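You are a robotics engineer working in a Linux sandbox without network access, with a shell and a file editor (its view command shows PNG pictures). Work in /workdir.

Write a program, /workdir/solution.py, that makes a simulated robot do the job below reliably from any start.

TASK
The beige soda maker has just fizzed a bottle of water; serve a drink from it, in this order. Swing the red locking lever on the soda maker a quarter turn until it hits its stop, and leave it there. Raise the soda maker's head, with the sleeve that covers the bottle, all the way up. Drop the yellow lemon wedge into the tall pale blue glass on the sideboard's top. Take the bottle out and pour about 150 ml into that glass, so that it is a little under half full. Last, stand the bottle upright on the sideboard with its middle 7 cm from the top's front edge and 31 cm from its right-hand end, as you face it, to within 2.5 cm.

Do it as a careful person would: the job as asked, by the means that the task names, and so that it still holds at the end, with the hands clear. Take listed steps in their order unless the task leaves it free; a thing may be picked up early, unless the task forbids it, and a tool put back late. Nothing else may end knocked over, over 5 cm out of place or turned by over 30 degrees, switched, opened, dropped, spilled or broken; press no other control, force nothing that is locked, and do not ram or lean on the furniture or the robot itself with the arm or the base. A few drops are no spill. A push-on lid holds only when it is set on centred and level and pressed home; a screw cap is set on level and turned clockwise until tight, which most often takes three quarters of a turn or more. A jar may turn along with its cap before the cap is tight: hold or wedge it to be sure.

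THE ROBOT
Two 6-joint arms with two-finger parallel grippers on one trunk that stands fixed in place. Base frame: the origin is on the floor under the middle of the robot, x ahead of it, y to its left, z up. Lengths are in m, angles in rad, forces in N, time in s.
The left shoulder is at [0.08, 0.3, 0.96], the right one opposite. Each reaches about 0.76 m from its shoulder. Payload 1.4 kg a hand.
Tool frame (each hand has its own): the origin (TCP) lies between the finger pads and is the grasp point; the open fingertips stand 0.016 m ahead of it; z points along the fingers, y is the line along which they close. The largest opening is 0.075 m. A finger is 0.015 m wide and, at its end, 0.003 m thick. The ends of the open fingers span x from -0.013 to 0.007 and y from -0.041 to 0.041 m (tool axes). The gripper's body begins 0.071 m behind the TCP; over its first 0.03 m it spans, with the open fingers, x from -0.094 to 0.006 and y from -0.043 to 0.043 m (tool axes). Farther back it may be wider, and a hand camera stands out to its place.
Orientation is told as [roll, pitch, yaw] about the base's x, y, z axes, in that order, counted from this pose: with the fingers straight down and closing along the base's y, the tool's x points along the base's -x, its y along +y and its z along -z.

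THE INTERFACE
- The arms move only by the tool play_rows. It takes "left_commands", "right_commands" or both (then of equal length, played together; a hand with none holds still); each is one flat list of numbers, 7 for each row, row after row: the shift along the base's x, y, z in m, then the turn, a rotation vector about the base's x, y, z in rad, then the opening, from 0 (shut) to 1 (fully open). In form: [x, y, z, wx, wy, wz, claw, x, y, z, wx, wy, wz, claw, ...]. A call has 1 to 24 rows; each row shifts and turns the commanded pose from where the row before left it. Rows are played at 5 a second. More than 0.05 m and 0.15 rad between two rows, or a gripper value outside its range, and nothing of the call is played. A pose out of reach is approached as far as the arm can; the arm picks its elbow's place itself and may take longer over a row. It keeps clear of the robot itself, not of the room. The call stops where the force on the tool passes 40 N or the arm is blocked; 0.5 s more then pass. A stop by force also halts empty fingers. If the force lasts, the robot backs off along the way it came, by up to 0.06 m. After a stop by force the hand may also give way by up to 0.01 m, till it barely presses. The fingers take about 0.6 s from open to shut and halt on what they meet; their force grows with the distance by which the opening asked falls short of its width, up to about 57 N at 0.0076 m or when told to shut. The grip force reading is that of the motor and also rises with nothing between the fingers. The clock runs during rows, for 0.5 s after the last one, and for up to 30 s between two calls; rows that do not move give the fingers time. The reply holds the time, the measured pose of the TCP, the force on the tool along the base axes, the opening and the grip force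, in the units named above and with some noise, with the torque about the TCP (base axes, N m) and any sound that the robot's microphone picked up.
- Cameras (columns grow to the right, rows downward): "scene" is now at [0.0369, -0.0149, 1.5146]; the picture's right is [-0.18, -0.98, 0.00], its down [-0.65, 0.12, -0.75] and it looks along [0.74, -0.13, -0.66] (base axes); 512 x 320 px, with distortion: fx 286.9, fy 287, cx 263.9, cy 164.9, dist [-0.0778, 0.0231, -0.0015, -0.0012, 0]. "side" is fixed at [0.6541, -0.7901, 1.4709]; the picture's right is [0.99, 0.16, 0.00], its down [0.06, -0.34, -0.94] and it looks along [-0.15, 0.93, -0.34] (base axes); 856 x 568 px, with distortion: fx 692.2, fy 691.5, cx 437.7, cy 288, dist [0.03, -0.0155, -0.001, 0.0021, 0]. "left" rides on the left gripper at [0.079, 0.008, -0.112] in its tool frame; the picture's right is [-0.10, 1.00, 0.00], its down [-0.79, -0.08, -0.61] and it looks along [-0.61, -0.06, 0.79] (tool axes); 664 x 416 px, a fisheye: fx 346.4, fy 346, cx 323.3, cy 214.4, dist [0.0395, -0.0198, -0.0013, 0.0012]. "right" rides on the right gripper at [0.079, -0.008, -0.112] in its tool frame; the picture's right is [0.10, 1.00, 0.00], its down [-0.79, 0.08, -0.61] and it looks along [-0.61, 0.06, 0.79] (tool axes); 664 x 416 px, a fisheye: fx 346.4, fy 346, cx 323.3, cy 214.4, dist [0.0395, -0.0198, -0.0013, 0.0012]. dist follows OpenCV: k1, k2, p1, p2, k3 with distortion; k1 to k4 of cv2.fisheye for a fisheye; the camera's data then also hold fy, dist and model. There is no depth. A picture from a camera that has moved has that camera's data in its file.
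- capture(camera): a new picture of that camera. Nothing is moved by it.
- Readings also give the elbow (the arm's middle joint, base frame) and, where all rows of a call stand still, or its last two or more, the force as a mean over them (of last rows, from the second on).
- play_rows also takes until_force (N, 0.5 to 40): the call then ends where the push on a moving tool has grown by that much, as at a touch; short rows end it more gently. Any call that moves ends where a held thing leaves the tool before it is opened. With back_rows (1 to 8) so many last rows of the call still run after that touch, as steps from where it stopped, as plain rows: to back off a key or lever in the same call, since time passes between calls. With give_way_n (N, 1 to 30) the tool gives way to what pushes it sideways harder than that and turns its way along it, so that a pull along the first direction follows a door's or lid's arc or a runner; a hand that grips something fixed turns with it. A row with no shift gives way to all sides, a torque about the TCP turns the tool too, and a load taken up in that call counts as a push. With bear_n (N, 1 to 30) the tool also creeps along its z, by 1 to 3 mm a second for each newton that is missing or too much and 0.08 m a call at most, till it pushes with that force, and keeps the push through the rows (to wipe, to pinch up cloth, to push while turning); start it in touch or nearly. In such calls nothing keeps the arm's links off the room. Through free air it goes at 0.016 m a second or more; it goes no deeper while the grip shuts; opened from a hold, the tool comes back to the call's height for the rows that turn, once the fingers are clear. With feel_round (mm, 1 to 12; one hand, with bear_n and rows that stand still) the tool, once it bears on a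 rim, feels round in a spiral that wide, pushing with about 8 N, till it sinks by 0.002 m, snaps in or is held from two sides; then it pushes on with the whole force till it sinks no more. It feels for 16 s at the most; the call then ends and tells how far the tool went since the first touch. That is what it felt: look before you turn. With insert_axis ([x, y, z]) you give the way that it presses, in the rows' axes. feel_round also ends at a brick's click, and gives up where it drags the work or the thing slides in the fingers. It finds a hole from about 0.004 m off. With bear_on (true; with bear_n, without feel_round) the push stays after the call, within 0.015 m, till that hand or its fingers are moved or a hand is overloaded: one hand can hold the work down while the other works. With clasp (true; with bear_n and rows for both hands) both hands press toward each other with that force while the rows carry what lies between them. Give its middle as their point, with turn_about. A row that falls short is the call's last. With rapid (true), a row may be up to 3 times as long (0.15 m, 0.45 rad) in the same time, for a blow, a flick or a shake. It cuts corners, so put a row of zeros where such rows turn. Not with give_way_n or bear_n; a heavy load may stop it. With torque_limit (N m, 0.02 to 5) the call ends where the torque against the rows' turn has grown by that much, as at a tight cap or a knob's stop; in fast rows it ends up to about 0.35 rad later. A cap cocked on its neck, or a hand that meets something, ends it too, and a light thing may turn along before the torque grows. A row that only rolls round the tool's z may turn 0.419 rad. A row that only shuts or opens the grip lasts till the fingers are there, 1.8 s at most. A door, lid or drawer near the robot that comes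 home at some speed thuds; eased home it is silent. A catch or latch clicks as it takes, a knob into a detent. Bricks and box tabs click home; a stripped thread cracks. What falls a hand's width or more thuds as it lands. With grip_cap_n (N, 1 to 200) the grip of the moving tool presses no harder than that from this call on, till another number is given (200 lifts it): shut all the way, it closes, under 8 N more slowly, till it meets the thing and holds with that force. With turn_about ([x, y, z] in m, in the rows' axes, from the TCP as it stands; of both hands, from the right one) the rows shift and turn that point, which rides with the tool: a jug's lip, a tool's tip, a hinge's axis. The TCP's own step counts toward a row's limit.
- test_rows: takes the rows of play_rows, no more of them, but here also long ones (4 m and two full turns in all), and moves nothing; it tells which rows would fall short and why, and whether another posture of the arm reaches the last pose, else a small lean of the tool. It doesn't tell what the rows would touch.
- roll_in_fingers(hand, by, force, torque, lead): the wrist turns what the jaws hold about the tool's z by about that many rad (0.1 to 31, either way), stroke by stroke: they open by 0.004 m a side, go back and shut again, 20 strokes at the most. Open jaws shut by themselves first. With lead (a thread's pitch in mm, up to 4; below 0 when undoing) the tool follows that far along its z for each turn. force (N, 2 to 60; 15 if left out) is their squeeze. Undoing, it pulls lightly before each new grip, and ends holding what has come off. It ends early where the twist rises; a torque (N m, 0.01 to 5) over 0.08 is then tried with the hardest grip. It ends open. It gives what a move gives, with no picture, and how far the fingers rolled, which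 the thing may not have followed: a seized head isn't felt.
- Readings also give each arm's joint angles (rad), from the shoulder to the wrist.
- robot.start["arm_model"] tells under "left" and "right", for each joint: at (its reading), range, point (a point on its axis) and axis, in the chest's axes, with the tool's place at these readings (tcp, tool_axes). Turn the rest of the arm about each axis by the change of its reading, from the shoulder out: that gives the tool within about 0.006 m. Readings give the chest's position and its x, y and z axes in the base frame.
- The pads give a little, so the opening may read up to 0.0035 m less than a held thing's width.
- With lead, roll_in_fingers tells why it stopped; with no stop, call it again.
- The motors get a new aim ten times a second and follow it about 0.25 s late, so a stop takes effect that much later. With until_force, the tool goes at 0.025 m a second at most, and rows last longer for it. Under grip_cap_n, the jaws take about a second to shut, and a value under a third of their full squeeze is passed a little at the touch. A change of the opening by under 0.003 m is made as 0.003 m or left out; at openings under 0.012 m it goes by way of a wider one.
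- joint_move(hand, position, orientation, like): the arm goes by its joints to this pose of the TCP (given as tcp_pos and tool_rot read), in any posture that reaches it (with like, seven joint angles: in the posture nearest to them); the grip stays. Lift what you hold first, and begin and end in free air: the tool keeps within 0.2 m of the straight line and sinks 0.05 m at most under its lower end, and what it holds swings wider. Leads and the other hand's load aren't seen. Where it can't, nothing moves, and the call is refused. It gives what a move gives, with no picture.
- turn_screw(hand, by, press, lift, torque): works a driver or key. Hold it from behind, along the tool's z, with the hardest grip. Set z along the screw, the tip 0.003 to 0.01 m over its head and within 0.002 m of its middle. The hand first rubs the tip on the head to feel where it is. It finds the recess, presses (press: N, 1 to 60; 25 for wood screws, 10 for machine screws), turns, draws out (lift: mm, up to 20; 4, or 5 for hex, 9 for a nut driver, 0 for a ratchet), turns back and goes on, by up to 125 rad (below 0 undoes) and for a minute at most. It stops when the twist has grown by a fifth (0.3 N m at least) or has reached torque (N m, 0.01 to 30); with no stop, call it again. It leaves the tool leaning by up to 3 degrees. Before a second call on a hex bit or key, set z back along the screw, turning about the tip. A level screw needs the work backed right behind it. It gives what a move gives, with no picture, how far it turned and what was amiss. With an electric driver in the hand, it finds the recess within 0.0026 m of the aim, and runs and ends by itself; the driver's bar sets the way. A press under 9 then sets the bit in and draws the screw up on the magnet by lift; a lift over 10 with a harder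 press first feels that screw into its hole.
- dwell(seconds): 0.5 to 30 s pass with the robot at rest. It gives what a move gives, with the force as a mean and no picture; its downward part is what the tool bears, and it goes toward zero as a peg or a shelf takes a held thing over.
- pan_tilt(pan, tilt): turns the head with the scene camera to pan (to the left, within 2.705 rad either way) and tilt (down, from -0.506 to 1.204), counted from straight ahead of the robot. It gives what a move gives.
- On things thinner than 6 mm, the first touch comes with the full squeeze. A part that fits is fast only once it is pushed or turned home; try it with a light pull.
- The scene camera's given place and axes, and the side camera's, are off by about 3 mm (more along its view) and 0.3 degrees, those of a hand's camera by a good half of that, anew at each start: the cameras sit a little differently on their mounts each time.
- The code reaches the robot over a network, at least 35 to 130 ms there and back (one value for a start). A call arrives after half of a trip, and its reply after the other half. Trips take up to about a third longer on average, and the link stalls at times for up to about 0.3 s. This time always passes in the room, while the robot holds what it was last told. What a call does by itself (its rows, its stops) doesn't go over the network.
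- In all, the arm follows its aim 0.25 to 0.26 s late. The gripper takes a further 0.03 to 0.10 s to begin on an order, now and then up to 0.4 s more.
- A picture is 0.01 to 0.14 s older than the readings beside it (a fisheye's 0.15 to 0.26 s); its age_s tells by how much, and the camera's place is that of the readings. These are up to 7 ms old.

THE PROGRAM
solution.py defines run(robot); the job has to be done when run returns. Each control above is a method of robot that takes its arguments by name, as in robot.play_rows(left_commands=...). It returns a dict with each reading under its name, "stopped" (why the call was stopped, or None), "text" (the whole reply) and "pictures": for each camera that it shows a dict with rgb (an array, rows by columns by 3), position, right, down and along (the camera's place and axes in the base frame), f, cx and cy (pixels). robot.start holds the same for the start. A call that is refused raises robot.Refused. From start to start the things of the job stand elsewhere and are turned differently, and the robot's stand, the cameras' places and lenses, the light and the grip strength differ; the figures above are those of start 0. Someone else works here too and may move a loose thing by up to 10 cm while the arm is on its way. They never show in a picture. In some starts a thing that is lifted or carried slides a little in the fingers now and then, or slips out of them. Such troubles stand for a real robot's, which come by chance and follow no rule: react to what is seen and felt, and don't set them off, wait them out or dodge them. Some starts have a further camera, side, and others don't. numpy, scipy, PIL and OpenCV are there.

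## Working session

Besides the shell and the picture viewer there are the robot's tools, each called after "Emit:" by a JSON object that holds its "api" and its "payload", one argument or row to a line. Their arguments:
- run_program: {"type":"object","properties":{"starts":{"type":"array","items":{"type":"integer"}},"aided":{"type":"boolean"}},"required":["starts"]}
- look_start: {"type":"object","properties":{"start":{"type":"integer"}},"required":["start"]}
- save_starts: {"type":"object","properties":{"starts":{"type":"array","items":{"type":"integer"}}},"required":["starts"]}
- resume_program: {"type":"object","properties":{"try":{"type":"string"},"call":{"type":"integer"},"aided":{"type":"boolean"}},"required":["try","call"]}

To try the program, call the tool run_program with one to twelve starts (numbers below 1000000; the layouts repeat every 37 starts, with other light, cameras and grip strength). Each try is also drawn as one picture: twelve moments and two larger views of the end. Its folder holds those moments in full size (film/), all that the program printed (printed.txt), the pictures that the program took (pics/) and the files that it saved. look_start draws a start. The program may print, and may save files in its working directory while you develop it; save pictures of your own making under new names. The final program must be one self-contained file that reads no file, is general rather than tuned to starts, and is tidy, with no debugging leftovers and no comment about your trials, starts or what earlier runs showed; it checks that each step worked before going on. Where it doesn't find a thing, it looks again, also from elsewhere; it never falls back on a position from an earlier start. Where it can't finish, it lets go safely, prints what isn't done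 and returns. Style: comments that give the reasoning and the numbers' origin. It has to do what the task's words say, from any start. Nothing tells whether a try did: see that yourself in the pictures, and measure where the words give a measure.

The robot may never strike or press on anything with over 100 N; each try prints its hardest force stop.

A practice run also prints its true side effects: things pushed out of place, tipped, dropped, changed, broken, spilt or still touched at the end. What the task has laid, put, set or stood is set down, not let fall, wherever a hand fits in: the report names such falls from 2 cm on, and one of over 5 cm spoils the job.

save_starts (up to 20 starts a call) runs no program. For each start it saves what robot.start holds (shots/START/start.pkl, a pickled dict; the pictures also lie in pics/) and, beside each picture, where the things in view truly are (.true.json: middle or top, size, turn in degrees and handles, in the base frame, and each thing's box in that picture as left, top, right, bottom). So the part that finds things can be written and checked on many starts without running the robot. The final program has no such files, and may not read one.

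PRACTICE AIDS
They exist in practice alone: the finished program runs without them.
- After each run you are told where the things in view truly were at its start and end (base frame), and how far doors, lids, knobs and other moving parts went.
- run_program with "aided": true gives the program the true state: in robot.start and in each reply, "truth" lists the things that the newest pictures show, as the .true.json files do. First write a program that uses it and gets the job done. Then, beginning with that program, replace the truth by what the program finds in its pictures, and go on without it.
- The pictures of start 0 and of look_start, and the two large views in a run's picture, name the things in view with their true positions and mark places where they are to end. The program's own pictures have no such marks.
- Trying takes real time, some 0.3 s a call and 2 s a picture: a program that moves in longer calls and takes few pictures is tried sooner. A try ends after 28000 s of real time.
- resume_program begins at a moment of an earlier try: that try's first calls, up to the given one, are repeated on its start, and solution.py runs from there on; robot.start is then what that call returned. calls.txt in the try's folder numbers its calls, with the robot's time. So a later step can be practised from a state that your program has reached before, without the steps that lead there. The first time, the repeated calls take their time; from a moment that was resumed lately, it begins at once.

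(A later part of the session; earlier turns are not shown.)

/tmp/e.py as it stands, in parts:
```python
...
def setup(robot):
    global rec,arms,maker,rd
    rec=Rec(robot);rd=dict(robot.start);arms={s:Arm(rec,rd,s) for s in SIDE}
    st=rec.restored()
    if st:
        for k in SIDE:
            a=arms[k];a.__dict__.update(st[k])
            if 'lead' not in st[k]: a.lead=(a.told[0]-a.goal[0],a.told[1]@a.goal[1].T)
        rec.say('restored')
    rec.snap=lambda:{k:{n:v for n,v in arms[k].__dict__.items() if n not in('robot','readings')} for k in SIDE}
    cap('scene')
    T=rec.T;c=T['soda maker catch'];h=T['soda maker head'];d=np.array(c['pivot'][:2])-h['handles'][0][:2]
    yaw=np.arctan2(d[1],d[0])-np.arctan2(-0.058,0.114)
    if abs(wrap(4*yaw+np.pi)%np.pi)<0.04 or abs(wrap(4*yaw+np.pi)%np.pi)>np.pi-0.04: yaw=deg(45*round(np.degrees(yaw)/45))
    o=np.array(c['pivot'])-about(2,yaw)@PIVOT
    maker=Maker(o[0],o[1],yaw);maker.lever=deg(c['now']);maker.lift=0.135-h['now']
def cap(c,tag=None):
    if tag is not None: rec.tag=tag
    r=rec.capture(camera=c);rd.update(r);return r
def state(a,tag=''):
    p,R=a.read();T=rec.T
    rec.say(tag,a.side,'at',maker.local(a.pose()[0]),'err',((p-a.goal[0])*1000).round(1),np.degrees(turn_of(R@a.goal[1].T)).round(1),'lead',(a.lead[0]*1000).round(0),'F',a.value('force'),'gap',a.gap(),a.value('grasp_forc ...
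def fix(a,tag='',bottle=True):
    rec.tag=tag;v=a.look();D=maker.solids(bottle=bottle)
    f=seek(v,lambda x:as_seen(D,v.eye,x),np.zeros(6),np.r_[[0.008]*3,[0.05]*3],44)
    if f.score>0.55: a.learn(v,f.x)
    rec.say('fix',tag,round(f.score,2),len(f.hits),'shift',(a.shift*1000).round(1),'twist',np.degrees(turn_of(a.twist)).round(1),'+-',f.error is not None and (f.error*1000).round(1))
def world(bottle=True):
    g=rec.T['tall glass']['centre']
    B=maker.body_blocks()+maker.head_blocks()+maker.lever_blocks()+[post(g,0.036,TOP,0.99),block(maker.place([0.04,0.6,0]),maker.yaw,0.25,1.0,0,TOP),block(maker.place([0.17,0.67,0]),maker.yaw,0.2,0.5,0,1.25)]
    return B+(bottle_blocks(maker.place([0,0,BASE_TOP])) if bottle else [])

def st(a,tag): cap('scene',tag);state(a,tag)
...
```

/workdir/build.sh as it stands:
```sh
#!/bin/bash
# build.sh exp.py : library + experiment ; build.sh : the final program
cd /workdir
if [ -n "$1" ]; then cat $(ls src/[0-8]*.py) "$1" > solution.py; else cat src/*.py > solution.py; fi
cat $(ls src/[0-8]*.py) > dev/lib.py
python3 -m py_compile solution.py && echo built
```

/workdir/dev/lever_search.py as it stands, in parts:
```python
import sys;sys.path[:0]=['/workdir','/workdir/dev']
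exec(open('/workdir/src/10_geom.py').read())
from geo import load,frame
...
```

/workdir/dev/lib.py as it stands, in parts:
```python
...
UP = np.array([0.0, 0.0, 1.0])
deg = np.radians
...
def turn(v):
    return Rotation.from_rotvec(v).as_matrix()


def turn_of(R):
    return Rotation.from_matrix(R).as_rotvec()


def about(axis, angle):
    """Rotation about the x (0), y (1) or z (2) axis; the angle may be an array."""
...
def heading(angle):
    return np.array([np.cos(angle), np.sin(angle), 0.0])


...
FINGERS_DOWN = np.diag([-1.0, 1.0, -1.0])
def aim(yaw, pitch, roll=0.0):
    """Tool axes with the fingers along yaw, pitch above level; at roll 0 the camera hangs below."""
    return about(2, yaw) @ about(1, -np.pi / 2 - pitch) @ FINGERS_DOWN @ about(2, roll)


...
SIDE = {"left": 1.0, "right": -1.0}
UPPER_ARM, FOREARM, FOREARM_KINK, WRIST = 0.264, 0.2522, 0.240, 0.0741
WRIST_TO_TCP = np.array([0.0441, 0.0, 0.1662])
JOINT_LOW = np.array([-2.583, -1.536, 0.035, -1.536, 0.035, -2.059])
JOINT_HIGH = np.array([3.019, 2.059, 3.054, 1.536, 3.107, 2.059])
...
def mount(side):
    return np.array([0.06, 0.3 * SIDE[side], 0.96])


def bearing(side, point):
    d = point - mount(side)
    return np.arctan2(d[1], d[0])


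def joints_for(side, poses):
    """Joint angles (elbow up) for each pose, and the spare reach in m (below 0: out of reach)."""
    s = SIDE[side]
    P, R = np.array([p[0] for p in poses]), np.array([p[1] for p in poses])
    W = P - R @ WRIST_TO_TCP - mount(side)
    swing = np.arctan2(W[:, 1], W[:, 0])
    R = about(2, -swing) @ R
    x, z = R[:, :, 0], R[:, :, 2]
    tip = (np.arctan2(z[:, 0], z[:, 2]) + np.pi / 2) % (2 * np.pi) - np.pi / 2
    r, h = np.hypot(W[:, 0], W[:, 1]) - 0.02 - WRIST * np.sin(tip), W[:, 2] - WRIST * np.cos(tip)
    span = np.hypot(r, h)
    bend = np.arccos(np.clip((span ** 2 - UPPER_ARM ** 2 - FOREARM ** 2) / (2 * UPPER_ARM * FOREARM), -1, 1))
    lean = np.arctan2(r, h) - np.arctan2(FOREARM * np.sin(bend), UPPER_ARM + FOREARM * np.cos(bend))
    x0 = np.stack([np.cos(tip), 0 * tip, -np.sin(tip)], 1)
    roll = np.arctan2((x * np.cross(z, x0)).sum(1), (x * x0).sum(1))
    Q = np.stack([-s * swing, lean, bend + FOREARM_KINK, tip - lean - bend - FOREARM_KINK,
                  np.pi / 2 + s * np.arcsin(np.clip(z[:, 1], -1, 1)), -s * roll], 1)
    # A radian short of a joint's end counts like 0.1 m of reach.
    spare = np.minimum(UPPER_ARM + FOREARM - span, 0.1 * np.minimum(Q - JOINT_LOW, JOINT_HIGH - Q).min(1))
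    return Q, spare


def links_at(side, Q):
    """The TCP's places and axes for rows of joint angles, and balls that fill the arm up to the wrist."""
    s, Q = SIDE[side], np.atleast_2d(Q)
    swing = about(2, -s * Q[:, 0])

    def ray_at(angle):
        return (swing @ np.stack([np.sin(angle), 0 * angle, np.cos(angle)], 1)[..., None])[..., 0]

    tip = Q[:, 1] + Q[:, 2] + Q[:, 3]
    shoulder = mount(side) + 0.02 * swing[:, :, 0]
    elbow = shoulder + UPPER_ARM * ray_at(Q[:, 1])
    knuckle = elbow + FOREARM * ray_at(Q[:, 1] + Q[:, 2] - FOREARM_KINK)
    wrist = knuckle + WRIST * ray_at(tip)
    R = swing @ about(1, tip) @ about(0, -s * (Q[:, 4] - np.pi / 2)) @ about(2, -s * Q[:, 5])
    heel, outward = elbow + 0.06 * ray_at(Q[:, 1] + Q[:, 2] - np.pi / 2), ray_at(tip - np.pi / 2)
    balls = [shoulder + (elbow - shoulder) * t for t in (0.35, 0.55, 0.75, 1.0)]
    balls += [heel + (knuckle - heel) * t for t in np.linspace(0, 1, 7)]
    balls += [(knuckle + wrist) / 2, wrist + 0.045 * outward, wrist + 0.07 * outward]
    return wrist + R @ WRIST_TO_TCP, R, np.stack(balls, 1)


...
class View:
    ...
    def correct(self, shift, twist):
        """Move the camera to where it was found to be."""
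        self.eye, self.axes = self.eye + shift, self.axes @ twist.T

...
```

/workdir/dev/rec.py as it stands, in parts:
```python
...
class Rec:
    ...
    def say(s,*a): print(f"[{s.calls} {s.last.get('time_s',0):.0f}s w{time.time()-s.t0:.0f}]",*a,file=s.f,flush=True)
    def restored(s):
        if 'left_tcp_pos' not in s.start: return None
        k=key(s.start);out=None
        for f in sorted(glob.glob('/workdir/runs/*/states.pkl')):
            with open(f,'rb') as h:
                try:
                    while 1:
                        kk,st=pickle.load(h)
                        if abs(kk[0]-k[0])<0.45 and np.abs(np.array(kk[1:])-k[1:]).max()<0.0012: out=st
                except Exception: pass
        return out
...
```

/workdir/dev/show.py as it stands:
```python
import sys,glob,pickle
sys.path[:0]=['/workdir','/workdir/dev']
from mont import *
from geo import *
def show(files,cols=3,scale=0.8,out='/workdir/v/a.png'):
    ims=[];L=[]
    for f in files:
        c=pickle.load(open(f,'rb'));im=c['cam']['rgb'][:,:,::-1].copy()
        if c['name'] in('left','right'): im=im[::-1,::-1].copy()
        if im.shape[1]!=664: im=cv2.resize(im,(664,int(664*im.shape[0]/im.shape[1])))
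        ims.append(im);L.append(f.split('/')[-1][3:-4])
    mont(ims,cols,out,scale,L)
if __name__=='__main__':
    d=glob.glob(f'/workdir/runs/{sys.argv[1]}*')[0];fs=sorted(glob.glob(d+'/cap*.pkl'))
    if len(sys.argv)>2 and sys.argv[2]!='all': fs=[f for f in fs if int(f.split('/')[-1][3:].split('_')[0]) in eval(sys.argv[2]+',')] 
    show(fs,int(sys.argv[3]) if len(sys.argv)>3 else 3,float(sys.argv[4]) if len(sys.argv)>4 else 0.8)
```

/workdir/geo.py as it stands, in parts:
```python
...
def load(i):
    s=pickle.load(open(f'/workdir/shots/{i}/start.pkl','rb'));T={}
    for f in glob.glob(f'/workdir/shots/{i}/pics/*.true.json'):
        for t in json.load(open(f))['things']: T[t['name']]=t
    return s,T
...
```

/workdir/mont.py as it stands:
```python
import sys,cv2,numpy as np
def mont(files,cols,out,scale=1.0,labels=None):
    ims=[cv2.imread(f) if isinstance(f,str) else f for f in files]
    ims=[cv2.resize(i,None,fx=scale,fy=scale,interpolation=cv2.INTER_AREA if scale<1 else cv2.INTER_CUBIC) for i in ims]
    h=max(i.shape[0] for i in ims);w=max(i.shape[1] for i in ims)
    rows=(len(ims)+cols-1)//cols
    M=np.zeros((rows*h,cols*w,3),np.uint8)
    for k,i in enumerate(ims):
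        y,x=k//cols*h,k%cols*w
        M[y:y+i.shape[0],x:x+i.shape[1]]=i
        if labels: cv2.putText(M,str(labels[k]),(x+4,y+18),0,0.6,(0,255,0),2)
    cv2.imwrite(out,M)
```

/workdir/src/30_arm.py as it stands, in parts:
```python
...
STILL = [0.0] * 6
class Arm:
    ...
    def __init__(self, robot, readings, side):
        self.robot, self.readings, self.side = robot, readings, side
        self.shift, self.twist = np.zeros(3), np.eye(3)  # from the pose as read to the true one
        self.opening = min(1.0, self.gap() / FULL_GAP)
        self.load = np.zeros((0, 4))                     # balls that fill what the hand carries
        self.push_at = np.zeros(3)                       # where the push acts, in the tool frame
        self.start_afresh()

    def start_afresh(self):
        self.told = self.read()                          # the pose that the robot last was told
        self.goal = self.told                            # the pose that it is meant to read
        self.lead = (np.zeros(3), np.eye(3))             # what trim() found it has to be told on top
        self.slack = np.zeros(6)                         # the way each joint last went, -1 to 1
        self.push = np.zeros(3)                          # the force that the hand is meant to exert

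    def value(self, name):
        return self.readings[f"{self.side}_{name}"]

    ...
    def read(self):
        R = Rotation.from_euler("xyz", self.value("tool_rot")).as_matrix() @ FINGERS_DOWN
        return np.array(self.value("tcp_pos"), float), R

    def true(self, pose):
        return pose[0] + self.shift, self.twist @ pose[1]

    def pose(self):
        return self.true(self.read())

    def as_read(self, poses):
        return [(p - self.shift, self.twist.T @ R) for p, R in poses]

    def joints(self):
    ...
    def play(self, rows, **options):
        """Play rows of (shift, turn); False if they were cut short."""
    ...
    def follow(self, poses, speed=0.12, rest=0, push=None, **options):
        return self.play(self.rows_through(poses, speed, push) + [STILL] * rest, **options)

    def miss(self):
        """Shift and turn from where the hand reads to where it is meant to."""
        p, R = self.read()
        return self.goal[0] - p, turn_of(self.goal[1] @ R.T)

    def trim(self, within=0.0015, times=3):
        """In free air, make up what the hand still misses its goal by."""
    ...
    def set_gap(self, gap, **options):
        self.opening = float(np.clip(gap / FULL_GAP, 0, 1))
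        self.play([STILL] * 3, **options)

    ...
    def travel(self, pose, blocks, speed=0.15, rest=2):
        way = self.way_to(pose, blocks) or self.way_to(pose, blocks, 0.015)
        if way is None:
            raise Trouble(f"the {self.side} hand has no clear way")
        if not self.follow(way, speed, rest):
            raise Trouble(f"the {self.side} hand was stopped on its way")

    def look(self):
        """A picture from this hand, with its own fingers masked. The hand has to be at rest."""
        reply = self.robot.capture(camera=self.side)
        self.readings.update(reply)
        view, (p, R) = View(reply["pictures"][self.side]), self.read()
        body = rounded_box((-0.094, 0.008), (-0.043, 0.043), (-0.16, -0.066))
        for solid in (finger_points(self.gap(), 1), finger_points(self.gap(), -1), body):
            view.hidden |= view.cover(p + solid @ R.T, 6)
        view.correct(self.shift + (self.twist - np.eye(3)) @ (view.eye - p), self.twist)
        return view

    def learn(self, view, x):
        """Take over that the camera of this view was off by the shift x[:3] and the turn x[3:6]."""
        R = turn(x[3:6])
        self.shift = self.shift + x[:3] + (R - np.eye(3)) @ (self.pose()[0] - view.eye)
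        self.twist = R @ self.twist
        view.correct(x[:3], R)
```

```bash
cd /workdir; python3 - <<'EOF'
s=open('src/10_geom.py').read()
old=s[s.index("def joints_for("):s.index("def links_at(")]
new='''def stance_of(side, poses):
    """Each pose as the arm's swing, the knuckle's reach and height, and the wrist's pitch, yaw and roll."""
    P, R = np.array([p[0] for p in poses]), np.array([p[1] for p in poses])
    W = P - R @ WRIST_TO_TCP - mount(side)
    swing = np.arctan2(W[:, 1], W[:, 0])
    R = about(2, -swing) @ R
    x, z = R[:, :, 0], R[:, :, 2]
    tip = (np.arctan2(z[:, 0], z[:, 2]) + np.pi / 2) % (2 * np.pi) - np.pi / 2
    x0 = np.stack([np.cos(tip), 0 * tip, -np.sin(tip)], 1)
    return np.stack([swing, np.hypot(W[:, 0], W[:, 1]) - WRIST * np.sin(tip), W[:, 2] - WRIST * np.cos(tip), tip,
                     np.arcsin(np.clip(z[:, 1], -1, 1)),
                     np.arctan2((x * np.cross(z, x0)).sum(1), (x * x0).sum(1))], 1)


def poses_of(side, stances):
    swing, r, h, tip, yaw, roll = np.transpose(stances)
    R = about(2, swing) @ about(1, tip) @ about(0, -yaw) @ about(2, roll)
    r, h = r + WRIST * np.sin(tip), h + WRIST * np.cos(tip)
    return list(zip(mount(side) + np.stack([r * np.cos(swing), r * np.sin(swing), h], 1) + R @ WRIST_TO_TCP, R))


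def joints_for(side, poses):
    """Joint angles (elbow up) for each pose, and the spare reach in m (below 0: out of reach)."""
    s, (swing, r, h, tip, yaw, roll) = SIDE[side], stance_of(side, poses).T
    span = np.hypot(r - 0.02, h)
    bend = np.arccos(np.clip((span ** 2 - UPPER_ARM ** 2 - FOREARM ** 2) / (2 * UPPER_ARM * FOREARM), -1, 1))
    lean = np.arctan2(r - 0.02, h) - np.arctan2(FOREARM * np.sin(bend), UPPER_ARM + FOREARM * np.cos(bend))
    Q = np.stack([-s * swing, lean, bend + FOREARM_KINK, tip - lean - bend - FOREARM_KINK,
                  np.pi / 2 + s * yaw, -s * roll], 1)
    # A radian short of a joint's end counts like 0.1 m of reach.
    spare = np.minimum(UPPER_ARM + FOREARM - span, 0.1 * np.minimum(Q - JOINT_LOW, JOINT_HIGH - Q).min(1))
    return Q, spare


'''
s=s.replace(old,new);open('src/10_geom.py','w').write(s)
s=open('src/30_arm.py').read()
s=s.replace("        self.shift, self.twist = np.zeros(3), np.eye(3)  # from the pose as read to the true one\n","        self.error = np.zeros(6)                         # from the stance as read to the true one\n")
s=s.replace("        return pose[0] + self.shift, self.twist @ pose[1]\n","        return poses_of(self.side, stance_of(self.side, [pose]) + self.error)[0]\n")
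s=s.replace("        return [(p - self.shift, self.twist.T @ R) for p, R in poses]\n","        return poses_of(self.side, stance_of(self.side, poses) - self.error)\n")
s=s.replace("        view.correct(self.shift + (self.twist - np.eye(3)) @ (view.eye - p), self.twist)\n","        true_p, true_R = self.pose()\n        view.correct(true_p + true_R @ R.T @ (view.eye - p) - view.eye, true_R @ R.T)\n")
old=s[s.index("        R = turn(x[3:6])\n        self.shift"):]
new='''        (p, R), twist = self.pose(), turn(x[3:6])
        found = (view.eye + x[:3] + twist @ (p - view.eye), twist @ R)
        self.error = np.subtract(*stance_of(self.side, [found, self.read()]))
        view.correct(x[:3], twist)
'''
s=s.replace(old,new);open('src/30_arm.py','w').write(s)
s=open('dev/exp_common.py').read()
s=s.replace("        rec.say('restored')","""            if 'shift' in st[k]:
                p,R=a.read();a.error=np.subtract(*stance_of(k,[(p+a.shift,a.twist@R),(p,R)]));del a.shift,a.twist
        rec.say('restored')""")
s=s.replace("'shift',(a.shift*1000).round(1),'twist',np.degrees(turn_of(a.twist)).round(1),'+-',f.error is not None and (f.error*1000).round(1))","'err',errs(a))")
s+='''def errs(a): return (a.error*[57.3,1000,1000,57.3,57.3,57.3]).round(1),((a.pose()[0]-a.read()[0])*1000).round(1)
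'''
open('dev/exp_common.py','w').write(s)
EOF
cat > dev/e1.py <<'EOF'
def bot(t):
    b=rec.T['soda bottle'];rec.say(t,'bottle',b['centre'],'tilt',b['tilt'],'yaw',b['yaw'],b['foot_top_z'],{k:v for k,v in b.items() if k not in('centre','tilt','yaw','foot_top_z','name','size','box')})
def run(robot):
    setup(robot);r=arms['right'];B=world()
    o=np.array(rec.T['soda bottle']['centre']);o[2]=1.094
    R=aim(bearing('right',o),deg(8));z=R[:,2];u=heading(bearing('right',o))
    G=lambda d,h=0:(o-0.004*z-d*u+h*UP,R)
    r.follow([G(0)],0.03,1);r.set_gap(0,grip_cap_n=200);state(r,'shut');cap('right','shut');bot('shut')
    r.push_at=np.array([0,0,0.004])
    for F in (2.0,3.0,3.6,4.2,4.8,5.4,6.0,6.6,7.2,7.8,8.4,9):
        r.follow([G(0)],0.03,1,push=F*UP);m=r.miss()[0];rec.say(F,m*1000,r.value('force'))
        if m[2]<-0.002: break
    cap('side','lifted');bot('lifted');cap('right')
    r.follow([G(0.04,0.002)],0.03,1);state(r,'out4');cap('right','out4');bot('out4')
    r.follow([G(0.12,0.02)],0.06,2);state(r,'out12');cap('right','out12');bot('out12');cap('side');r.trim();state(r,'trim');cap('scene');bot('trim')
EOF
cat dev/exp_common.py dev/e1.py > /tmp/e.py; ./build.sh /tmp/e.py; python3 - <<'EOF'
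import sys;sys.path[:0]=['/workdir/dev']
from lib import *
rng=np.random.default_rng(0)
for side in SIDE:
    Q=rng.uniform([-1,-0.5,0.5,-1,0.5,-2],[1,1,2,1,2.5,2],(200,6));P,R,_=links_at(side,Q);ps=list(zip(P,R))
    ok=(Q[:,1:4].sum(1)>-1)&(np.hypot(P[:,0]-0.06,P[:,1]-0.3*SIDE[side])>0.35)
    back=poses_of(side,stance_of(side,ps))
    print(max(np.abs(a[0]-b[0]).max()+np.abs(a[1]-b[1]).max() for a,b in zip(ps,back)),np.median(np.abs(joints_for(side,ps)[0]-Q).max(1)))
EOF
tail -1 runs/020_start23/calls.txt
```

```text
built
4.996003610813204e-16 6.661338147750939e-16
6.661338147750939e-16 6.661338147750939e-16
209 240.5 s capture
```

Emit:
{"api": "resume_program", "payload": {
  "try": "020_start23",
  "call": 209,
  "aided": true
}}

```text
start 23: the program ran to its end; ended at 260 s after 20 calls; force stops 0; side effects: soda bottle is still touched; picture: runs/021_start23/film.png
truly, at the start (base frame, m): soda maker catch middle [0.706, -0.026, 1.176], turned to 0.0 degrees (shut 0.0, open 90.0); soda maker head middle [0.657, 0.027, 1.132], slid to 0.135 (shut 0.0, open 0.138); lemon wedge middle [0.568, 0.121, 0.867], turned -161.0 degrees; tall glass middle [0.622, -0.183, 0.925], turned 136.0 degrees; soda bottle middle [0.656, 0.027, 0.989], turned 180.0 degrees; sideboard top [0.511, 0.76, 0.86], turned -180.0 degrees; filter spigot middle [0.644, 0.287, 1.044], turned to 0.0 degrees (shut 0.0, open 60.0); linen cupboard drawer middle [0.624, 0.1, 0.733], slid to 0.0 (shut 0.0, open 0.304); water filter middle [0.734, 0.287, 0.99], turned -90.0 degrees; dispenser knob middle [0.606, 0.62, 1.026], turned to 0.0 degrees (shut 0.0, open 360.0); filter reservoir middle [0.756, 0.287, 1.145], turned -90.0 degrees; cereal dispenser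 middle [0.676, 0.62, 1.035], turned -90.0 degrees
truly, at the end (base frame, m): soda maker catch middle [0.699, -0.051, 1.176], turned to 90.0 degrees (shut 0.0, open 90.0); soda maker head middle [0.641, -0.006, 1.267], slid to 0.0003 (shut 0.0, open 0.138); lemon wedge middle [0.613, -0.195, 0.884], turned 99.0 degrees; tall glass middle [0.622, -0.183, 0.925], turned 136.0 degrees; soda bottle middle [0.537, -0.068, 0.985], turned -167.0 degrees; soda maker middle [0.684, 0.005, 1.08], turned -76.0 degrees; fizz button middle [0.645, -0.005, 1.294], slid to -0.0 (shut 0.0, open 0.003); filter spigot middle [0.644, 0.287, 1.044], turned to 0.0 degrees (shut 0.0, open 60.0); lid middle [0.85, -0.15, 0.868], turned -180.0 degrees; linen cupboard drawer middle [0.624, 0.1, 0.733], slid to 0.0 (shut 0.0, open 0.304); filter reservoir middle [0.756, 0.287, 1.145], turned -90.0 degrees; water filter middle [0.734, 0.287, 0.99], turned -90.0 degrees; dispenser knob middle [0.606, 0.62, 1.026], turned to 0.0 degrees (shut 0.0, open 360.0)
truly, parts that move: soda maker catch turns from 0 (shut) to 90 (open) degrees: 0 at the start, 0 to 90 on the way, 90 at the end; soda maker head slides from 0 (shut) to 138 (open) mm: 135 at the start, 0.2 to 135 on the way, 0.3 at the end; filter spigot turns from 0 (shut) to 60 (open) degrees: 0 at the start, 0 to 0 on the way, 0 at the end; linen cupboard drawer slides from 0 (shut) to 304 (open) mm: 0 at the start, 0 to 0 on the way, 0 at the end; dispenser knob turns from 0 (shut) to 360 (open) degrees: 0 at the start, 0 to 0 on the way, 0 at the end; fizz button slides from 0 (shut) to 3 (open) mm: -0 at the start, -0 to -0 on the way, -0 at the end
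```

```bash
cd /workdir; cat runs/021_start23/log.txt; python3 dev/show.py 021 "2,3,4,5,6,7" 3 0.9
```

```text
[3 245s w18] shut right at [-0.      0.0047  1.0897] err [ 1.5  5.2 -3.7] [-0.1  0.5  0.7] lead [0. 0. 0.] F [-5.6, -2.4, 0.1] gap 0.0512 57.8 | lever 90.0 head 0.0002
[4 245s w20] shut bottle [0.642, -0.005, 0.989] tilt 0 yaw -166.0 [0.874, 1.104] {}
[5 246s w23] 2.0 [-1.1319 -5.2933  2.2433] [-4.7, -1.2, -2.3]
[6 247s w27] 3.0 [-1.1319 -5.2933  1.9433] [-2.0, -1.7, 0.0]
[7 248s w30] 3.6 [-1.2319 -5.1933  1.5433] [-2.8, -1.1, -2.7]
[8 249s w32] 4.2 [-1.2319 -5.2933  1.0433] [-3.6, -0.4, -3.1]
[9 250s w36] 4.8 [-1.2319 -5.1933  0.1433] [-1.6, -0.7, -4.0]
[10 252s w40]    !! ['stopped in row 2 (right hand): the arm was blocked; the commanded pose is now the measured one']
[10 252s w40] 5.4 [0. 0. 0.] [0.4, 0.0, 0.6]
[11 253s w46] 6.0 [ -1.1319   0.4067 -12.5567] [7.0, 3.4, -2.7]
[12 253s w48] lifted bottle [0.645, -0.01, 0.99] tilt 2 yaw -168.0 [0.873, 1.106] {}
[14 256s w60] out4 right at [-0.0422 -0.0102  1.1195] err [-0.  -1.6 24.1] [ 1.4 -2.8 -0.4] lead [0. 0. 0.] F [5.0, 4.2, -2.9] gap 0.0339 57.7 | lever 90.0 head 0.0003
[15 256s w62] out4 bottle [0.616, -0.03, 0.991] tilt 6 yaw -168.0 [0.872, 1.111] {}
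[16 259s w71] out12 right at [-0.119  -0.028   1.1148] err [ 1.3 -1.7  1.4] [-0.3  0.4 -0.6] lead [0. 0. 0.] F [5.3, 2.7, -4.3] gap 0.0339 58.5 | lever 90.0 head 0.0003
[17 259s w73] out12 bottle [0.539, -0.071, 0.987] tilt 3 yaw -168.0 [0.869, 1.105] {}
[19 260s w78] trim right at [-0.12   -0.026   1.1127] err [-0.1  0.  -0.7] [0.1 0.6 0.4] lead [-1.  1. -1.] F [4.6, 2.7, -2.0] gap 0.0339 58.0 | lever 90.0 head 0.0003
[20 260s w79] trim bottle [0.537, -0.068, 0.985] tilt 3 yaw -167.0 [0.868, 1.103] {}
```

View /workdir/v/a.png

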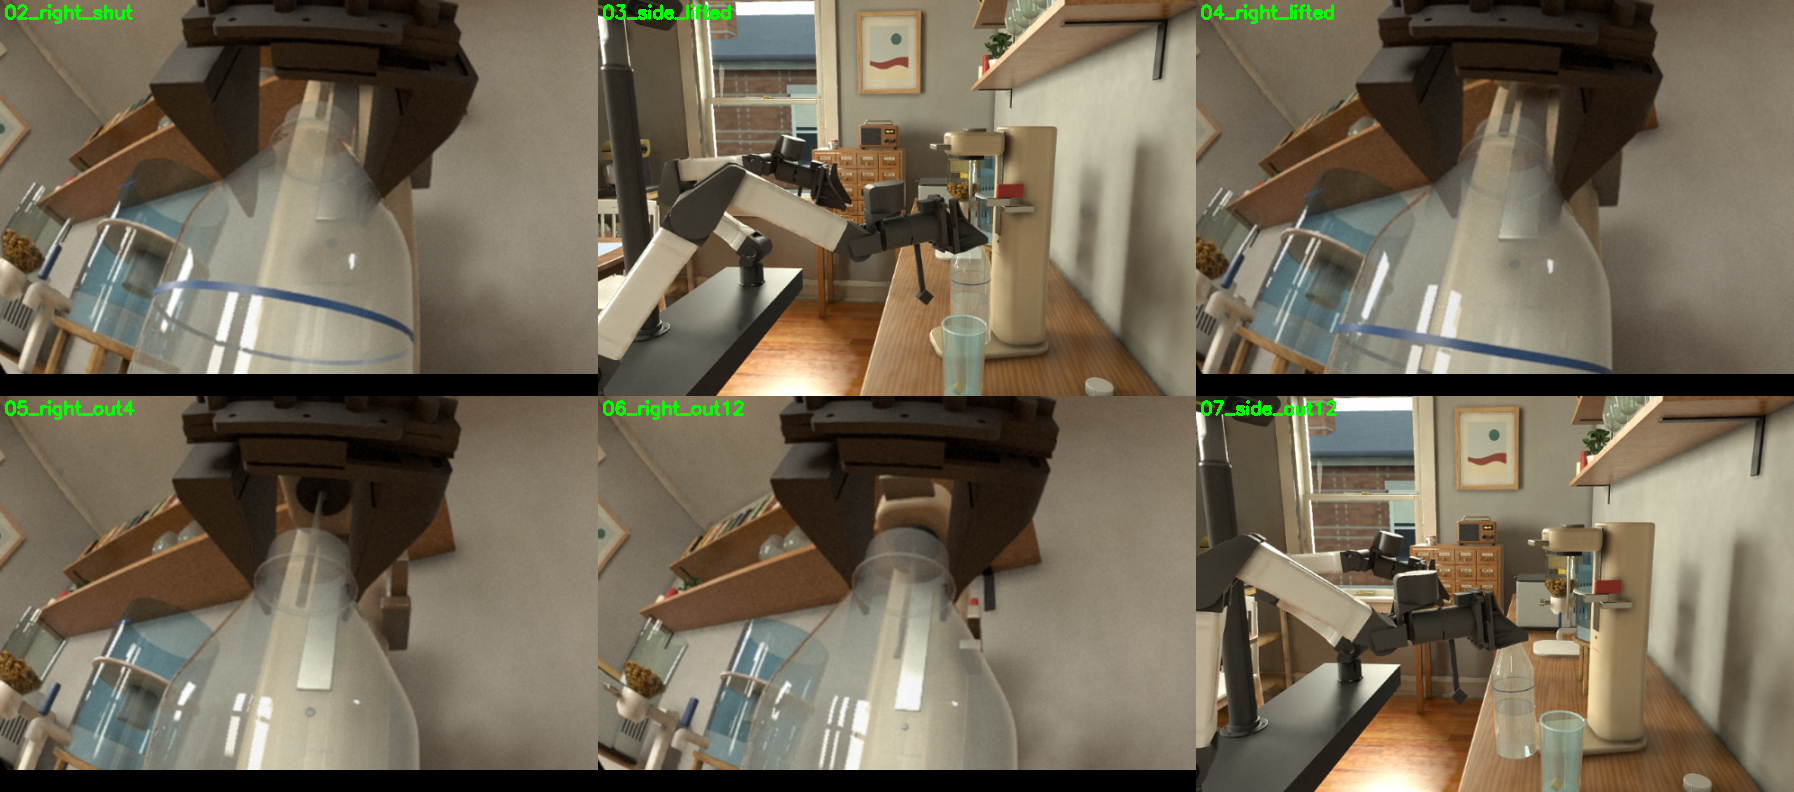

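```bash
cd /workdir; cat > dev/lag.py <<'EOF'
import sys,pickle,glob,re;sys.path[:0]=['/workdir','/workdir/dev']
from lib import *
np.set_printoptions(precision=1,suppress=True,linewidth=200)
def lags(d,side):
    S=[]
    with open(d+'/states.pkl','rb') as h:
        try:
            while 1: S.append(pickle.load(h))
        except Exception: pass
    L=[l for l in open(d+'/raw.txt') if 'left_tcp_pos' in l]
    for (k,st),l in zip(S,L):
        if side+'_commands' not in l: continue
        g=lambda n:np.array(eval(re.search(side+'_'+n+r': (\[.*?\])',l).group(1)))
        p=g('tcp_pos');R=Rotation.from_euler('xyz',g('tool_rot')).as_matrix()@FINGERS_DOWN;t=st[side]['told']
        yield l.split(' time_s')[0],(t[0]-p)*1000,np.degrees(turn_of(t[1]@R.T)),g('force'),g('ft_torque'),'BLOCK' if 'blocked' in l else ''
if __name__=='__main__':
    for x in lags(glob.glob(f'/workdir/runs/{sys.argv[1]}*')[0],sys.argv[2]): print(x[0],x[1],round(np.linalg.norm(x[1])),x[2],round(np.linalg.norm(x[2]),1),x[3],x[5])
EOF
python3 dev/lag.py 021 right; for r in 008 009 010 011 012 013 015; do python3 dev/lag.py $r right 2>/dev/null | awk -v r=$r '{print r, $0}' | grep -E "BLOCK| [4-9][0-9] \[| 1[0-9][0-9] \["; done
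```

```text
2 play_rows {'right_commands': 6} [ 0.5 -3.3 -1. ] 3 [-0.4 -0.2 -0.5] 0.6 [-6.5 -1.3 -0.9] 
3 play_rows {'right_commands': 3, 'grip_cap_n': 200} [ 1.6 -6.5 -2.3] 7 [-0.4 -0.  -1. ] 1.1 [-5.6 -2.4  0.1] 
5 play_rows {'right_commands': 2} [ 1.1 -7.  19.6] 21 [ 1.1 -2.9 -1. ] 3.3 [-4.7 -1.2 -2.3] 
6 play_rows {'right_commands': 2} [ 0.2 -7.4 31. ] 32 [ 1.8 -4.3 -1.2] 4.8 [-2.  -1.7  0. ] 
7 play_rows {'right_commands': 2} [-0.5 -7.6 37.6] 38 [ 2.1 -5.2 -1.1] 5.7 [-2.8 -1.1 -2.7] 
8 play_rows {'right_commands': 2} [-1.2 -8.1 44.2] 45 [ 2.5 -6.2 -1.1] 6.8 [-3.6 -0.4 -3.1] 
9 play_rows {'right_commands': 2} [-1.9 -8.4 50.3] 51 [ 2.9 -7.  -1.1] 7.6 [-1.6 -0.7 -4. ] 
10 play_rows {'right_commands': 2} [-2.4 -9.8 58.8] 60 [ 3.3 -8.  -1.3] 8.7 [0.4 0.  0.6] BLOCK
11 play_rows {'right_commands': 3} [-8.7 -6.6 63.4] 64 [ 3.8 -8.2 -0.2] 9.0 [ 7.   3.4 -2.7] 
14 play_rows {'right_commands': 8} [-6.7 -4.9 47.4] 48 [ 3.2 -6.8 -0.1] 7.5 [ 5.   4.2 -2.9] 
16 play_rows {'right_commands': 9} [-7.3 -4.1 59.3] 60 [ 4.4 -9.   0.1] 10.0 [ 5.3  2.7 -4.3] 
19 play_rows {'right_commands': 1} [-3.5 -0.5 50.9] 51 [ 4.4 -8.8  0.1] 9.8 [ 4.6  2.7 -2. ] 
008 10 play_rows {'right_commands': 3} [-7.8 -6.9 52.3] 53 [ 4.2 -5.5 -0.1] 6.9 [-2.6 -1.4 -5.1] 
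008 12 play_rows {'right_commands': 3} [-12.9 -10.9  74. ] 76 [ 6.6 -8.3 -0.1] 10.6 [-2.5 -1.8 -8. ] 
008 14 play_rows {'right_commands': 2} [-16.8 -13.   94. ] 96 [  8.9 -11.1  -0.2] 14.2 [ 0.  -0.2  0.1] BLOCK
010 2 play_rows {'right_commands': 11, 'until_force': 12} [-54.9 -35.3 182.2] 194 [ 18.  -22.6   0.1] 28.9 [-0.6 -0.4  0.3] 
010 14 play_rows {'right_commands': 15, 'bear_n': 16, 'insert_axis': [0, 0, 1], 'bear_on': True} [ -3.3  -2.9 -67.9] 68 [-0.1 -0.5 -0.1] 0.5 [-1.1 -0.3 -1.1] 
010 16 play_rows {'right_commands': 15, 'bear_n': 16, 'insert_axis': [0, 0, 1], 'bear_on': True} [  -0.3   -1.4 -159. ] 159 [-0.3 -0.1 -0.1] 0.4 [-5.3 -4.3 -6.1] 
010 18 play_rows {'right_commands': 15, 'bear_n': 16, 'insert_axis': [0, 0, 1], 'bear_on': True} [  -0.    -1.2 -183.4] 183 [-0.1 -0.4 -0.1] 0.4 [-4.8 -2.9 -2.7] 
011 24 play_rows {'left_commands': 21, 'right_commands': 21} [12.   1.4 -2.6] 12 [ 1.7 -1.2  0.6] 2.2 [-17.5 -10.9  -4.9] BLOCK
```

```bash
cd /workdir; sed -i 's/abs(kk\[0\]-k\[0\])<0.45/-0.1<k[0]-kk[0]<1.5/' dev/rec.py; cat > dev/e1.py <<'EOF'
def bot(t):
    b=rec.T['soda bottle'];rec.say(t,'bottle',b['centre'],'tilt',b['tilt'],'yaw',b['yaw'],b['foot_top_z'])
def lag(r,t): rec.say(t,'lag',((r.told[0]-r.read()[0])*1000).round(0),'miss',(r.miss()[0]*1000).round(1),'F',r.value('force'),rd.get('right_mean force'),'spare',joints_for('right',[r.read(),r.told])[1])
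def run(robot):
    setup(robot);r=arms['right']
    p,R=r.true(r.goal);u=heading(deg(-10));R=aim(deg(-10),deg(8));m=mount('right');m[2]=1.25
    r.follow([(p+0.13*UP,r.true(r.goal)[1])],0.1);lag(r,'up')
    r.follow([(m+0.5*u,R)],0.12,2);lag(r,0.5)
    for d in (0.6,0.66,0.69):
        ok=r.follow([(m+d*u,R)],0.06,2);lag(r,d);cap('scene');bot(d)
        if not ok: return
        ok=r.play([STILL]*2);lag(r,'still')
        if not ok: return
    m[2]=1.17
    for d in (0.69,0.72,0.735):
        ok=r.follow([(m+d*u,R)],0.06,2);lag(r,d)
        if not ok: return
        ok=r.play([STILL]*2);lag(r,'still')
        if not ok: return
    rd.update(rec.dwell(seconds=1));lag(r,'dwell');cap('scene');bot('end')
EOF
cat dev/exp_common.py dev/e1.py > /tmp/e.py; ./build.sh /tmp/e.py; tail -1 runs/021_start23/calls.txt
```

```text
built
229 260.4 s capture
```

Emit:
{"api": "resume_program", "payload": {
  "try": "021_start23",
  "call": 229,
  "aided": true
}}

```text
start 23: the program ran to its end; ended at 282 s after 13 calls; force stops 0; side effects: soda bottle is still touched; picture: runs/022_start23/film.png
truly, at the start (base frame, m): soda maker catch middle [0.706, -0.026, 1.176], turned to 0.0 degrees (shut 0.0, open 90.0); soda maker head middle [0.657, 0.027, 1.132], slid to 0.135 (shut 0.0, open 0.138); lemon wedge middle [0.568, 0.121, 0.867], turned -161.0 degrees; tall glass middle [0.622, -0.183, 0.925], turned 136.0 degrees; soda bottle middle [0.656, 0.027, 0.989], turned 180.0 degrees; sideboard top [0.511, 0.76, 0.86], turned -180.0 degrees; filter spigot middle [0.644, 0.287, 1.044], turned to 0.0 degrees (shut 0.0, open 60.0); linen cupboard drawer middle [0.624, 0.1, 0.733], slid to 0.0 (shut 0.0, open 0.304); water filter middle [0.734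, 0.287, 0.99], turned -90.0 degrees; dispenser knob middle [0.606, 0.62, 1.026], turned to 0.0 degrees (shut 0.0, open 360.0); filter reservoir middle [0.756, 0.287, 1.145], turned -90.0 degrees; cereal dispenser middle [0.676, 0.62, 1.035], turned -90.0 degrees
truly, at the end (base frame, m): soda maker catch middle [0.699, -0.051, 1.176], turned to 90.0 degrees (shut 0.0, open 90.0); soda maker head middle [0.641, -0.006, 1.267], slid to 0.0003 (shut 0.0, open 0.138); lemon wedge middle [0.613, -0.195, 0.884], turned 99.0 degrees; tall glass middle [0.622, -0.183, 0.925], turned 136.0 degrees; soda bottle middle [0.724, -0.419, 0.988], turned 156.0 degrees; sideboard top [0.511, 0.76, 0.86], turned -180.0 degrees; filter spigot middle [0.644, 0.287, 1.044], turned to 0.0 degrees (shut 0.0, open 60.0); lid middle [0.85, -0.15, 0.868], turned -180.0 degrees; dispenser knob middle [0.606, 0.62, 1.026], turned to 0.0 degrees (shut 0.0, open 360.0); filter reservoir middle [0.756, 0.287, 1.145], turned -90.0 degrees; water filter middle [0.734, 0.287, 0.99], turned -90.0 degrees; soda maker middle [0.684, 0.005, 1.08], turned -76.0 degrees
truly, parts that move: soda maker catch turns from 0 (shut) to 90 (open) degrees: 0 at the start, 0 to 90 on the way, 90 at the end; soda maker head slides from 0 (shut) to 138 (open) mm: 135 at the start, 0.2 to 135 on the way, 0.3 at the end; filter spigot turns from 0 (shut) to 60 (open) degrees: 0 at the start, 0 to 0 on the way, 0 at the end; linen cupboard drawer slides from 0 (shut) to 304 (open) mm: 0 at the start, 0 to 0 on the way, 0 at the end; dispenser knob turns from 0 (shut) to 360 (open) degrees: 0 at the start, 0 to 0 on the way, 0 at the end; fizz button slides from 0 (shut) to 3 (open) mm: -0 at the start, -0 to -0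 on the way, -0 at the end
```

```bash
cd /workdir; cat runs/022_start23/log.txt
```

```text
[0 260s w0] restored
[2 263s w8] up lag [-9. -3. 55.] miss [1.2 0.8 0. ] F [-2.9, -1.1, -6.7] None spare [0.1235 0.1167]
[3 266s w22] 0.5 lag [-11.   3.  55.] miss [0.8 0.3 2. ] F [-4.2, 1.2, -8.1] [-5.77, 1.04, -9.74] spare [0.1312 0.1201]
[4 269s w33] 0.6 lag [-12.   2.  57.] miss [ 2.8 -0.5 -2.9] F [-6.2, 1.8, -9.0] [-8.88, 1.93, -10.2] spare [0.0655 0.0628]
[5 269s w34] 0.6 bottle [0.653, -0.406, 1.125] tilt 3 yaw 156.0 [1.007, 1.243]
[6 270s w38] still lag [-12.   2.  56.] miss [ 2.7 -0.4 -3. ] F [-6.6, 1.7, -8.6] [-6.14, 1.25, -8.94] spare [0.0653 0.0628]
[7 273s w46] 0.66 lag [-14.   3.  58.] miss [ 4.5 -0.1 -5.3] F [-9.0, 1.4, -10.9] [-11.3, 2.07, -11.72] spare [0.0201 0.0189]
[8 273s w47] 0.66 bottle [0.711, -0.416, 1.126] tilt 3 yaw 156.0 [1.009, 1.244]
[9 274s w50] still lag [-14.   3.  58.] miss [ 4.5 -0.  -5.3] F [-8.6, 1.5, -9.4] [-8.61, 1.69, -9.82] spare [0.0201 0.0189]
[10 277s w56] 0.69 lag [-16.   4.  62.] miss [ 8.4 -0.7  2.1] F [-9.8, 1.4, -8.7] [-11.16, 2.15, -10.72] spare [0.0027 0.0026]
[11 277s w58] 0.69 bottle [0.731, -0.42, 1.119] tilt 3 yaw 156.0 [1.001, 1.237]
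[12 278s w60] still lag [-15.   3.  58.] miss [ 9.6 -0.9 -2.4] F [-8.8, 1.8, -8.7] [-8.47, 2.07, -8.79] spare [0.0026 0.0026]
[13 282s w72]    !! ['stopped in row 14 (right hand): the arm was blocked; the commanded pose is now the measured one']
[13 282s w72] 0.69 lag [0. 0. 0.] miss [0. 0. 0.] F [2.0, -0.1, -1.7] [12.89, -2.22, -2.07] spare [0.0377 0.0377]
```

```bash
cd /workdir; python3 dev/lag.py 022 right | tail -4; tail -1 runs/022_start23/raw.txt | cut -c1-1400 | sed 's/left_[^|]*|//g'; grep -h "blocked" runs/*/raw.txt | sed 's/time_s.*stops so far//' | cut -c1-220
```

```text
9 play_rows {'right_commands': 2} [-13.8   3.2  57.8] 60 [-1.6 -9.5  0.2] 9.6 [-8.6  1.5 -9.4] 
10 play_rows {'right_commands': 10} [-16.2   3.6  62.3] 64 [-1.6 -9.8  0.1] 10.0 [-9.8  1.4 -8.7] 
12 play_rows {'right_commands': 2} [-15.    3.4  57.8] 60 [-1.5 -9.3  0.3] 9.4 [-8.8  1.8 -8.7] 
13 play_rows {'right_commands': 14} [-20.2   4.8 135.4] 137 [ -3.7 -20.8   0.3] 21.1 [ 2.  -0.1 -1.7] BLOCK
13 play_rows {'right_commands': 14} time_s: 281.9 |          right_tcp_pos: [0.7401, -0.4212, 1.1144] | right_tool_rot: [0.366, -1.538, -0.539] | right_force: [2.0, -0.1, -1.7] | right_mean force: [12.89, -2.22, -2.07] | right_ft_torque: [-0.05, -0.21, 0.01] | right_finger_gap: 0.0339 | right_grasp_force: 57.5 | right_joint angles: [-0.178, 0.75, 0.0, 1.011, -0.159, 1.564, 0.012] | right_elbow: [0.2568, -0.3361, 1.1532] | right joints allow a turn about the tool's z of: [1.92, -1.92] | chest position: [0.0002, -0.0, 0.96] | chest axes: [[1.0, 0.0, -0.0001], [0.0, 1.0, 0.0001], [0.0001, -0.0001, 1.0]] | head pan, tilt: [-0.291, 0.803] | stops so far: 2 | stopped in row 14 (right hand): the arm was blocked; the commanded pose is now the measured one
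55 play_rows {'right_commands': 4} : 1 | stopped in row 4 (right hand): the arm was blocked (hand on something outside); the commanded pose is now the measured one
57 play_rows {'right_commands': 18} : 2 | stopped in row 18 (right hand): the arm was blocked (hand on something outside); the commanded pose is now the measured one
59 play_rows {'right_commands': 22} : 3 | stopped in row 22 (right hand): the arm was blocked (hand on something outside); the commanded pose is now the measured one
61 play_rows {'right_commands': 23} : 4 | stopped in row 23 (right hand): the arm was blocked (hand on something outside); the commanded pose is now the measured one
63 play_rows {'right_commands': 20} : 5 | stopped in row 20 (right hand): the arm was blocked (hand on something outside); the commanded pose is now the measured one
65 play_rows {'right_commands': 24} : 6 | stopped in row 24 (right hand): the arm was blocked (hand on something outside); the commanded pose is now the measured one
46 play_rows {'right_commands': 4} : 4, the hardest at 40 N | stopped in row 4 (right hand): the arm was blocked (hand on something outside); the commanded pose is now the measured one
14 play_rows {'right_commands': 2} : 1 | stopped in row 2 (right hand): the arm was blocked (hand on something outside); the commanded pose is now the measured one
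24 play_rows {'left_commands': 21, 'right_commands': 21} : 1 | stopped in row 11 (right hand): the arm was blocked (hand on something outside); the commanded pose is now the measured one
18 play_rows {'left_commands': 1} : 1 | stopped in row 1 (left hand): the arm was blocked; the commanded pose is now the measured one
10 play_rows {'right_commands': 2} : 1 | stopped in row 2 (right hand): the arm was blocked; the commanded pose is now the measured one
13 play_rows {'right_commands': 14} : 2 | stopped in row 14 (right hand): the arm was blocked; the commanded pose is now the measured one
```

```bash
cd /workdir; cat > dev/e1.py <<'EOF'
def run(robot):
    setup(robot);a=arms['left'];B=world()
    R=aim(deg(-5),deg(-50));c=np.array([0.56,0.22,0.878]);a.opening=0
    a.travel((c+0.03*UP,R),B)
    for name,opt,still in (('plain',{},0),('still',{},2),('give',{'give_way_n':30},0),('rapid',{'rapid':True},0),('until',{'until_force':40},0),('torque',{'torque_limit':5},0)):
        a.follow([(c+0.0*UP,R)],0.1);a.play([[0,0,-0.02,0,0,0]]*2,**opt);a.told=(a.told[0]-0.04*UP,a.told[1]);out=[]
        for k in range(12):
            a.told=(a.told[0]-0.008*UP,a.told[1]);t=a.told[0];p=a.read()[0]
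            try: ok=a.play([[0,0,-0.008,0,0,0]]+[STILL]*still,**opt)
            except Exception as e: rec.say(name,e);break
            out.append(round(1000*np.linalg.norm(t-(a.read()[0] if ok else p))))
            if not ok: break
        rec.say(name,out,'ok' if ok else 'stopped',a.value('force'))
        if ok:
            d=a.read()[0]-a.told[0];a.play([[*(d/4),0,0,0]]*4,**opt);a.start_afresh()
        a.follow([(c+0.02*UP,R)],0.1)
EOF
cat dev/exp_common.py dev/e1.py > /tmp/e.py; ./build.sh /tmp/e.py
```

```text
built
```

Emit:
{"api": "resume_program", "payload": {
  "try": "021_start23",
  "call": 229,
  "aided": true
}}

```text
start 23: the program ran to its end; ended at 311 s after 47 calls; force stops 6, the hardest at 40 N; side effects: soda bottle is still touched; picture: runs/023_start23/film.png
truly, at the start (base frame, m): soda maker catch middle [0.706, -0.026, 1.176], turned to 0.0 degrees (shut 0.0, open 90.0); soda maker head middle [0.657, 0.027, 1.132], slid to 0.135 (shut 0.0, open 0.138); lemon wedge middle [0.568, 0.121, 0.867], turned -161.0 degrees; tall glass middle [0.622, -0.183, 0.925], turned 136.0 degrees; soda bottle middle [0.656, 0.027, 0.989], turned 180.0 degrees; sideboard top [0.511, 0.76, 0.86], turned -180.0 degrees; filter spigot middle [0.644, 0.287, 1.044], turned to 0.0 degrees (shut 0.0, open 60.0); linen cupboard drawer middle [0.624, 0.1, 0.733], slid to 0.0 (shut 0.0, open 0.304); water filter middle [0.734, 0.287, 0.99], turned -90.0 degrees; dispenser knob middle [0.606, 0.62, 1.026], turned to 0.0 degrees (shut 0.0, open 360.0); filter reservoir middle [0.756, 0.287, 1.145], turned -90.0 degrees; cereal dispenser middle [0.676, 0.62, 1.035], turned -90.0 degrees
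truly, at the end (base frame, m): soda maker catch middle [0.699, -0.051, 1.176], turned to 90.0 degrees (shut 0.0, open 90.0); soda maker head middle [0.641, -0.006, 1.267], slid to 0.0003 (shut 0.0, open 0.138); lemon wedge middle [0.613, -0.195, 0.884], turned 99.0 degrees; tall glass middle [0.622, -0.183, 0.925], turned 136.0 degrees; soda bottle middle [0.533, -0.071, 0.976], turned -168.0 degrees; sideboard top [0.511, 0.76, 0.86], turned -180.0 degrees; filter spigot middle [0.644, 0.287, 1.044], turned to 0.0 degrees (shut 0.0, open 60.0); soda maker middle [0.684, 0.005, 1.08], turned -76.0 degrees; linen cupboard drawer middle [0.624, 0.1, 0.733], slid to 0.0 (shut 0.0, open 0.304); water filter middle [0.734, 0.287, 0.99], turned -90.0 degrees; fizz button middle [0.645, -0.005, 1.294], slid to -0.0 (shut 0.0, open 0.003); filter reservoir middle [0.756, 0.287, 1.145], turned -90.0 degrees; lid middle [0.85, -0.15, 0.868], turned -180.0 degrees; dispenser knob middle [0.606, 0.62, 1.026], turned to 0.0 degrees (shut 0.0, open 360.0); cereal dispenser middle [0.676, 0.62, 1.035], turned -90.0 degrees
truly, parts that move: soda maker catch turns from 0 (shut) to 90 (open) degrees: 0 at the start, 0 to 90 on the way, 90 at the end; soda maker head slides from 0 (shut) to 138 (open) mm: 135 at the start, 0.3 to 135 on the way, 0.3 at the end; filter spigot turns from 0 (shut) to 60 (open) degrees: 0 at the start, 0 to 0 on the way, 0 at the end; linen cupboard drawer slides from 0 (shut) to 304 (open) mm: 0 at the start, 0 to 0 on the way, 0 at the end; dispenser knob turns from 0 (shut) to 360 (open) degrees: 0 at the start, 0 to 0 on the way, 0 at the end; fizz button slides from 0 (shut) to 3 (open) mm: -0 at the start, -0 to -0 on the way, -0 at the end
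```

```bash
cd /workdir; cut -c1-260 runs/023_start23/log.txt | uniq -f3 | head -50
```

```text
[0 260s w0] restored
[9 270s w28]    !! ['stopped in row 1 (left hand): the force on the tool passed its limit at 40 N (the readings are from after the stop); the commanded pose is now the measured one']
[9 270s w28] plain [35, 43, 51, 59, 67] stopped [-1.3, 0.2, 0.5]
[15 277s w48]    !! ['stopped in row 3 (left hand): the force on the tool passed its limit at 40 N (the readings are from after the stop); the commanded pose is now the measured one']
[15 277s w48] still [35, 43, 50] stopped [-1.6, -0.5, -0.5]
[18 281s w57]    !! ['stopped in row 2 (left hand): the force on the tool passed its limit at 40 N (the readings are from after the stop); the commanded pose is now the measured one']
[25 287s w74]    !! ['stopped in row 1 (left hand): the force on the tool passed its limit at 40 N (the readings are from after the stop); the commanded pose is now the measured one']
[25 287s w74] give [49, 56, 63, 71, 79, 87, 95] stopped [-1.2, -0.6, 0.2]
[31 293s w92]    !! ['stopped in row 1 (left hand): the force on the tool passed its limit at 40 N (the readings are from after the stop); the commanded pose is now the measured one']
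[31 293s w92] rapid [35, 42, 50] stopped [-1.1, -0.3, -0.3]
[39 303s w117]    !! ["stopped in row 1 (left hand): the force on the tool changed by as much as was asked; the commanded pose now lies on the row's line, as far along as the tool got"]
[39 303s w117] until [35, 43, 51, 59, 67] stopped [0.8, -0.8, -0.3]
[46 310s w138]    !! ['stopped in row 1 (left hand): the force on the tool passed its limit at 40 N (the readings are from after the stop); the commanded pose is now the measured one']
[46 310s w138] torque [35, 43, 51, 58] stopped [-0.7, -0.3, -0.4]
```

```bash
cd /workdir; python3 - <<'EOF'
s=open('dev/e1.py').read()
s=s.replace("R=aim(deg(-5),deg(-50));c=np.array([0.56,0.22,0.878]);a.opening=0\n    a.travel((c+0.03*UP,R),B)","R=aim(deg(-5),deg(-8));c=np.array([0.49,0.26,0.87]);a.opening=0\n    a.follow([(c+0.15*UP,R),(c+0.03*UP,R)],0.15)")
s=s.replace("('still',{},2),","")
open('dev/e1.py','w').write(s)
EOF
cat dev/exp_common.py dev/e1.py > /tmp/e.py; ./build.sh /tmp/e.py
```

```text
built
```

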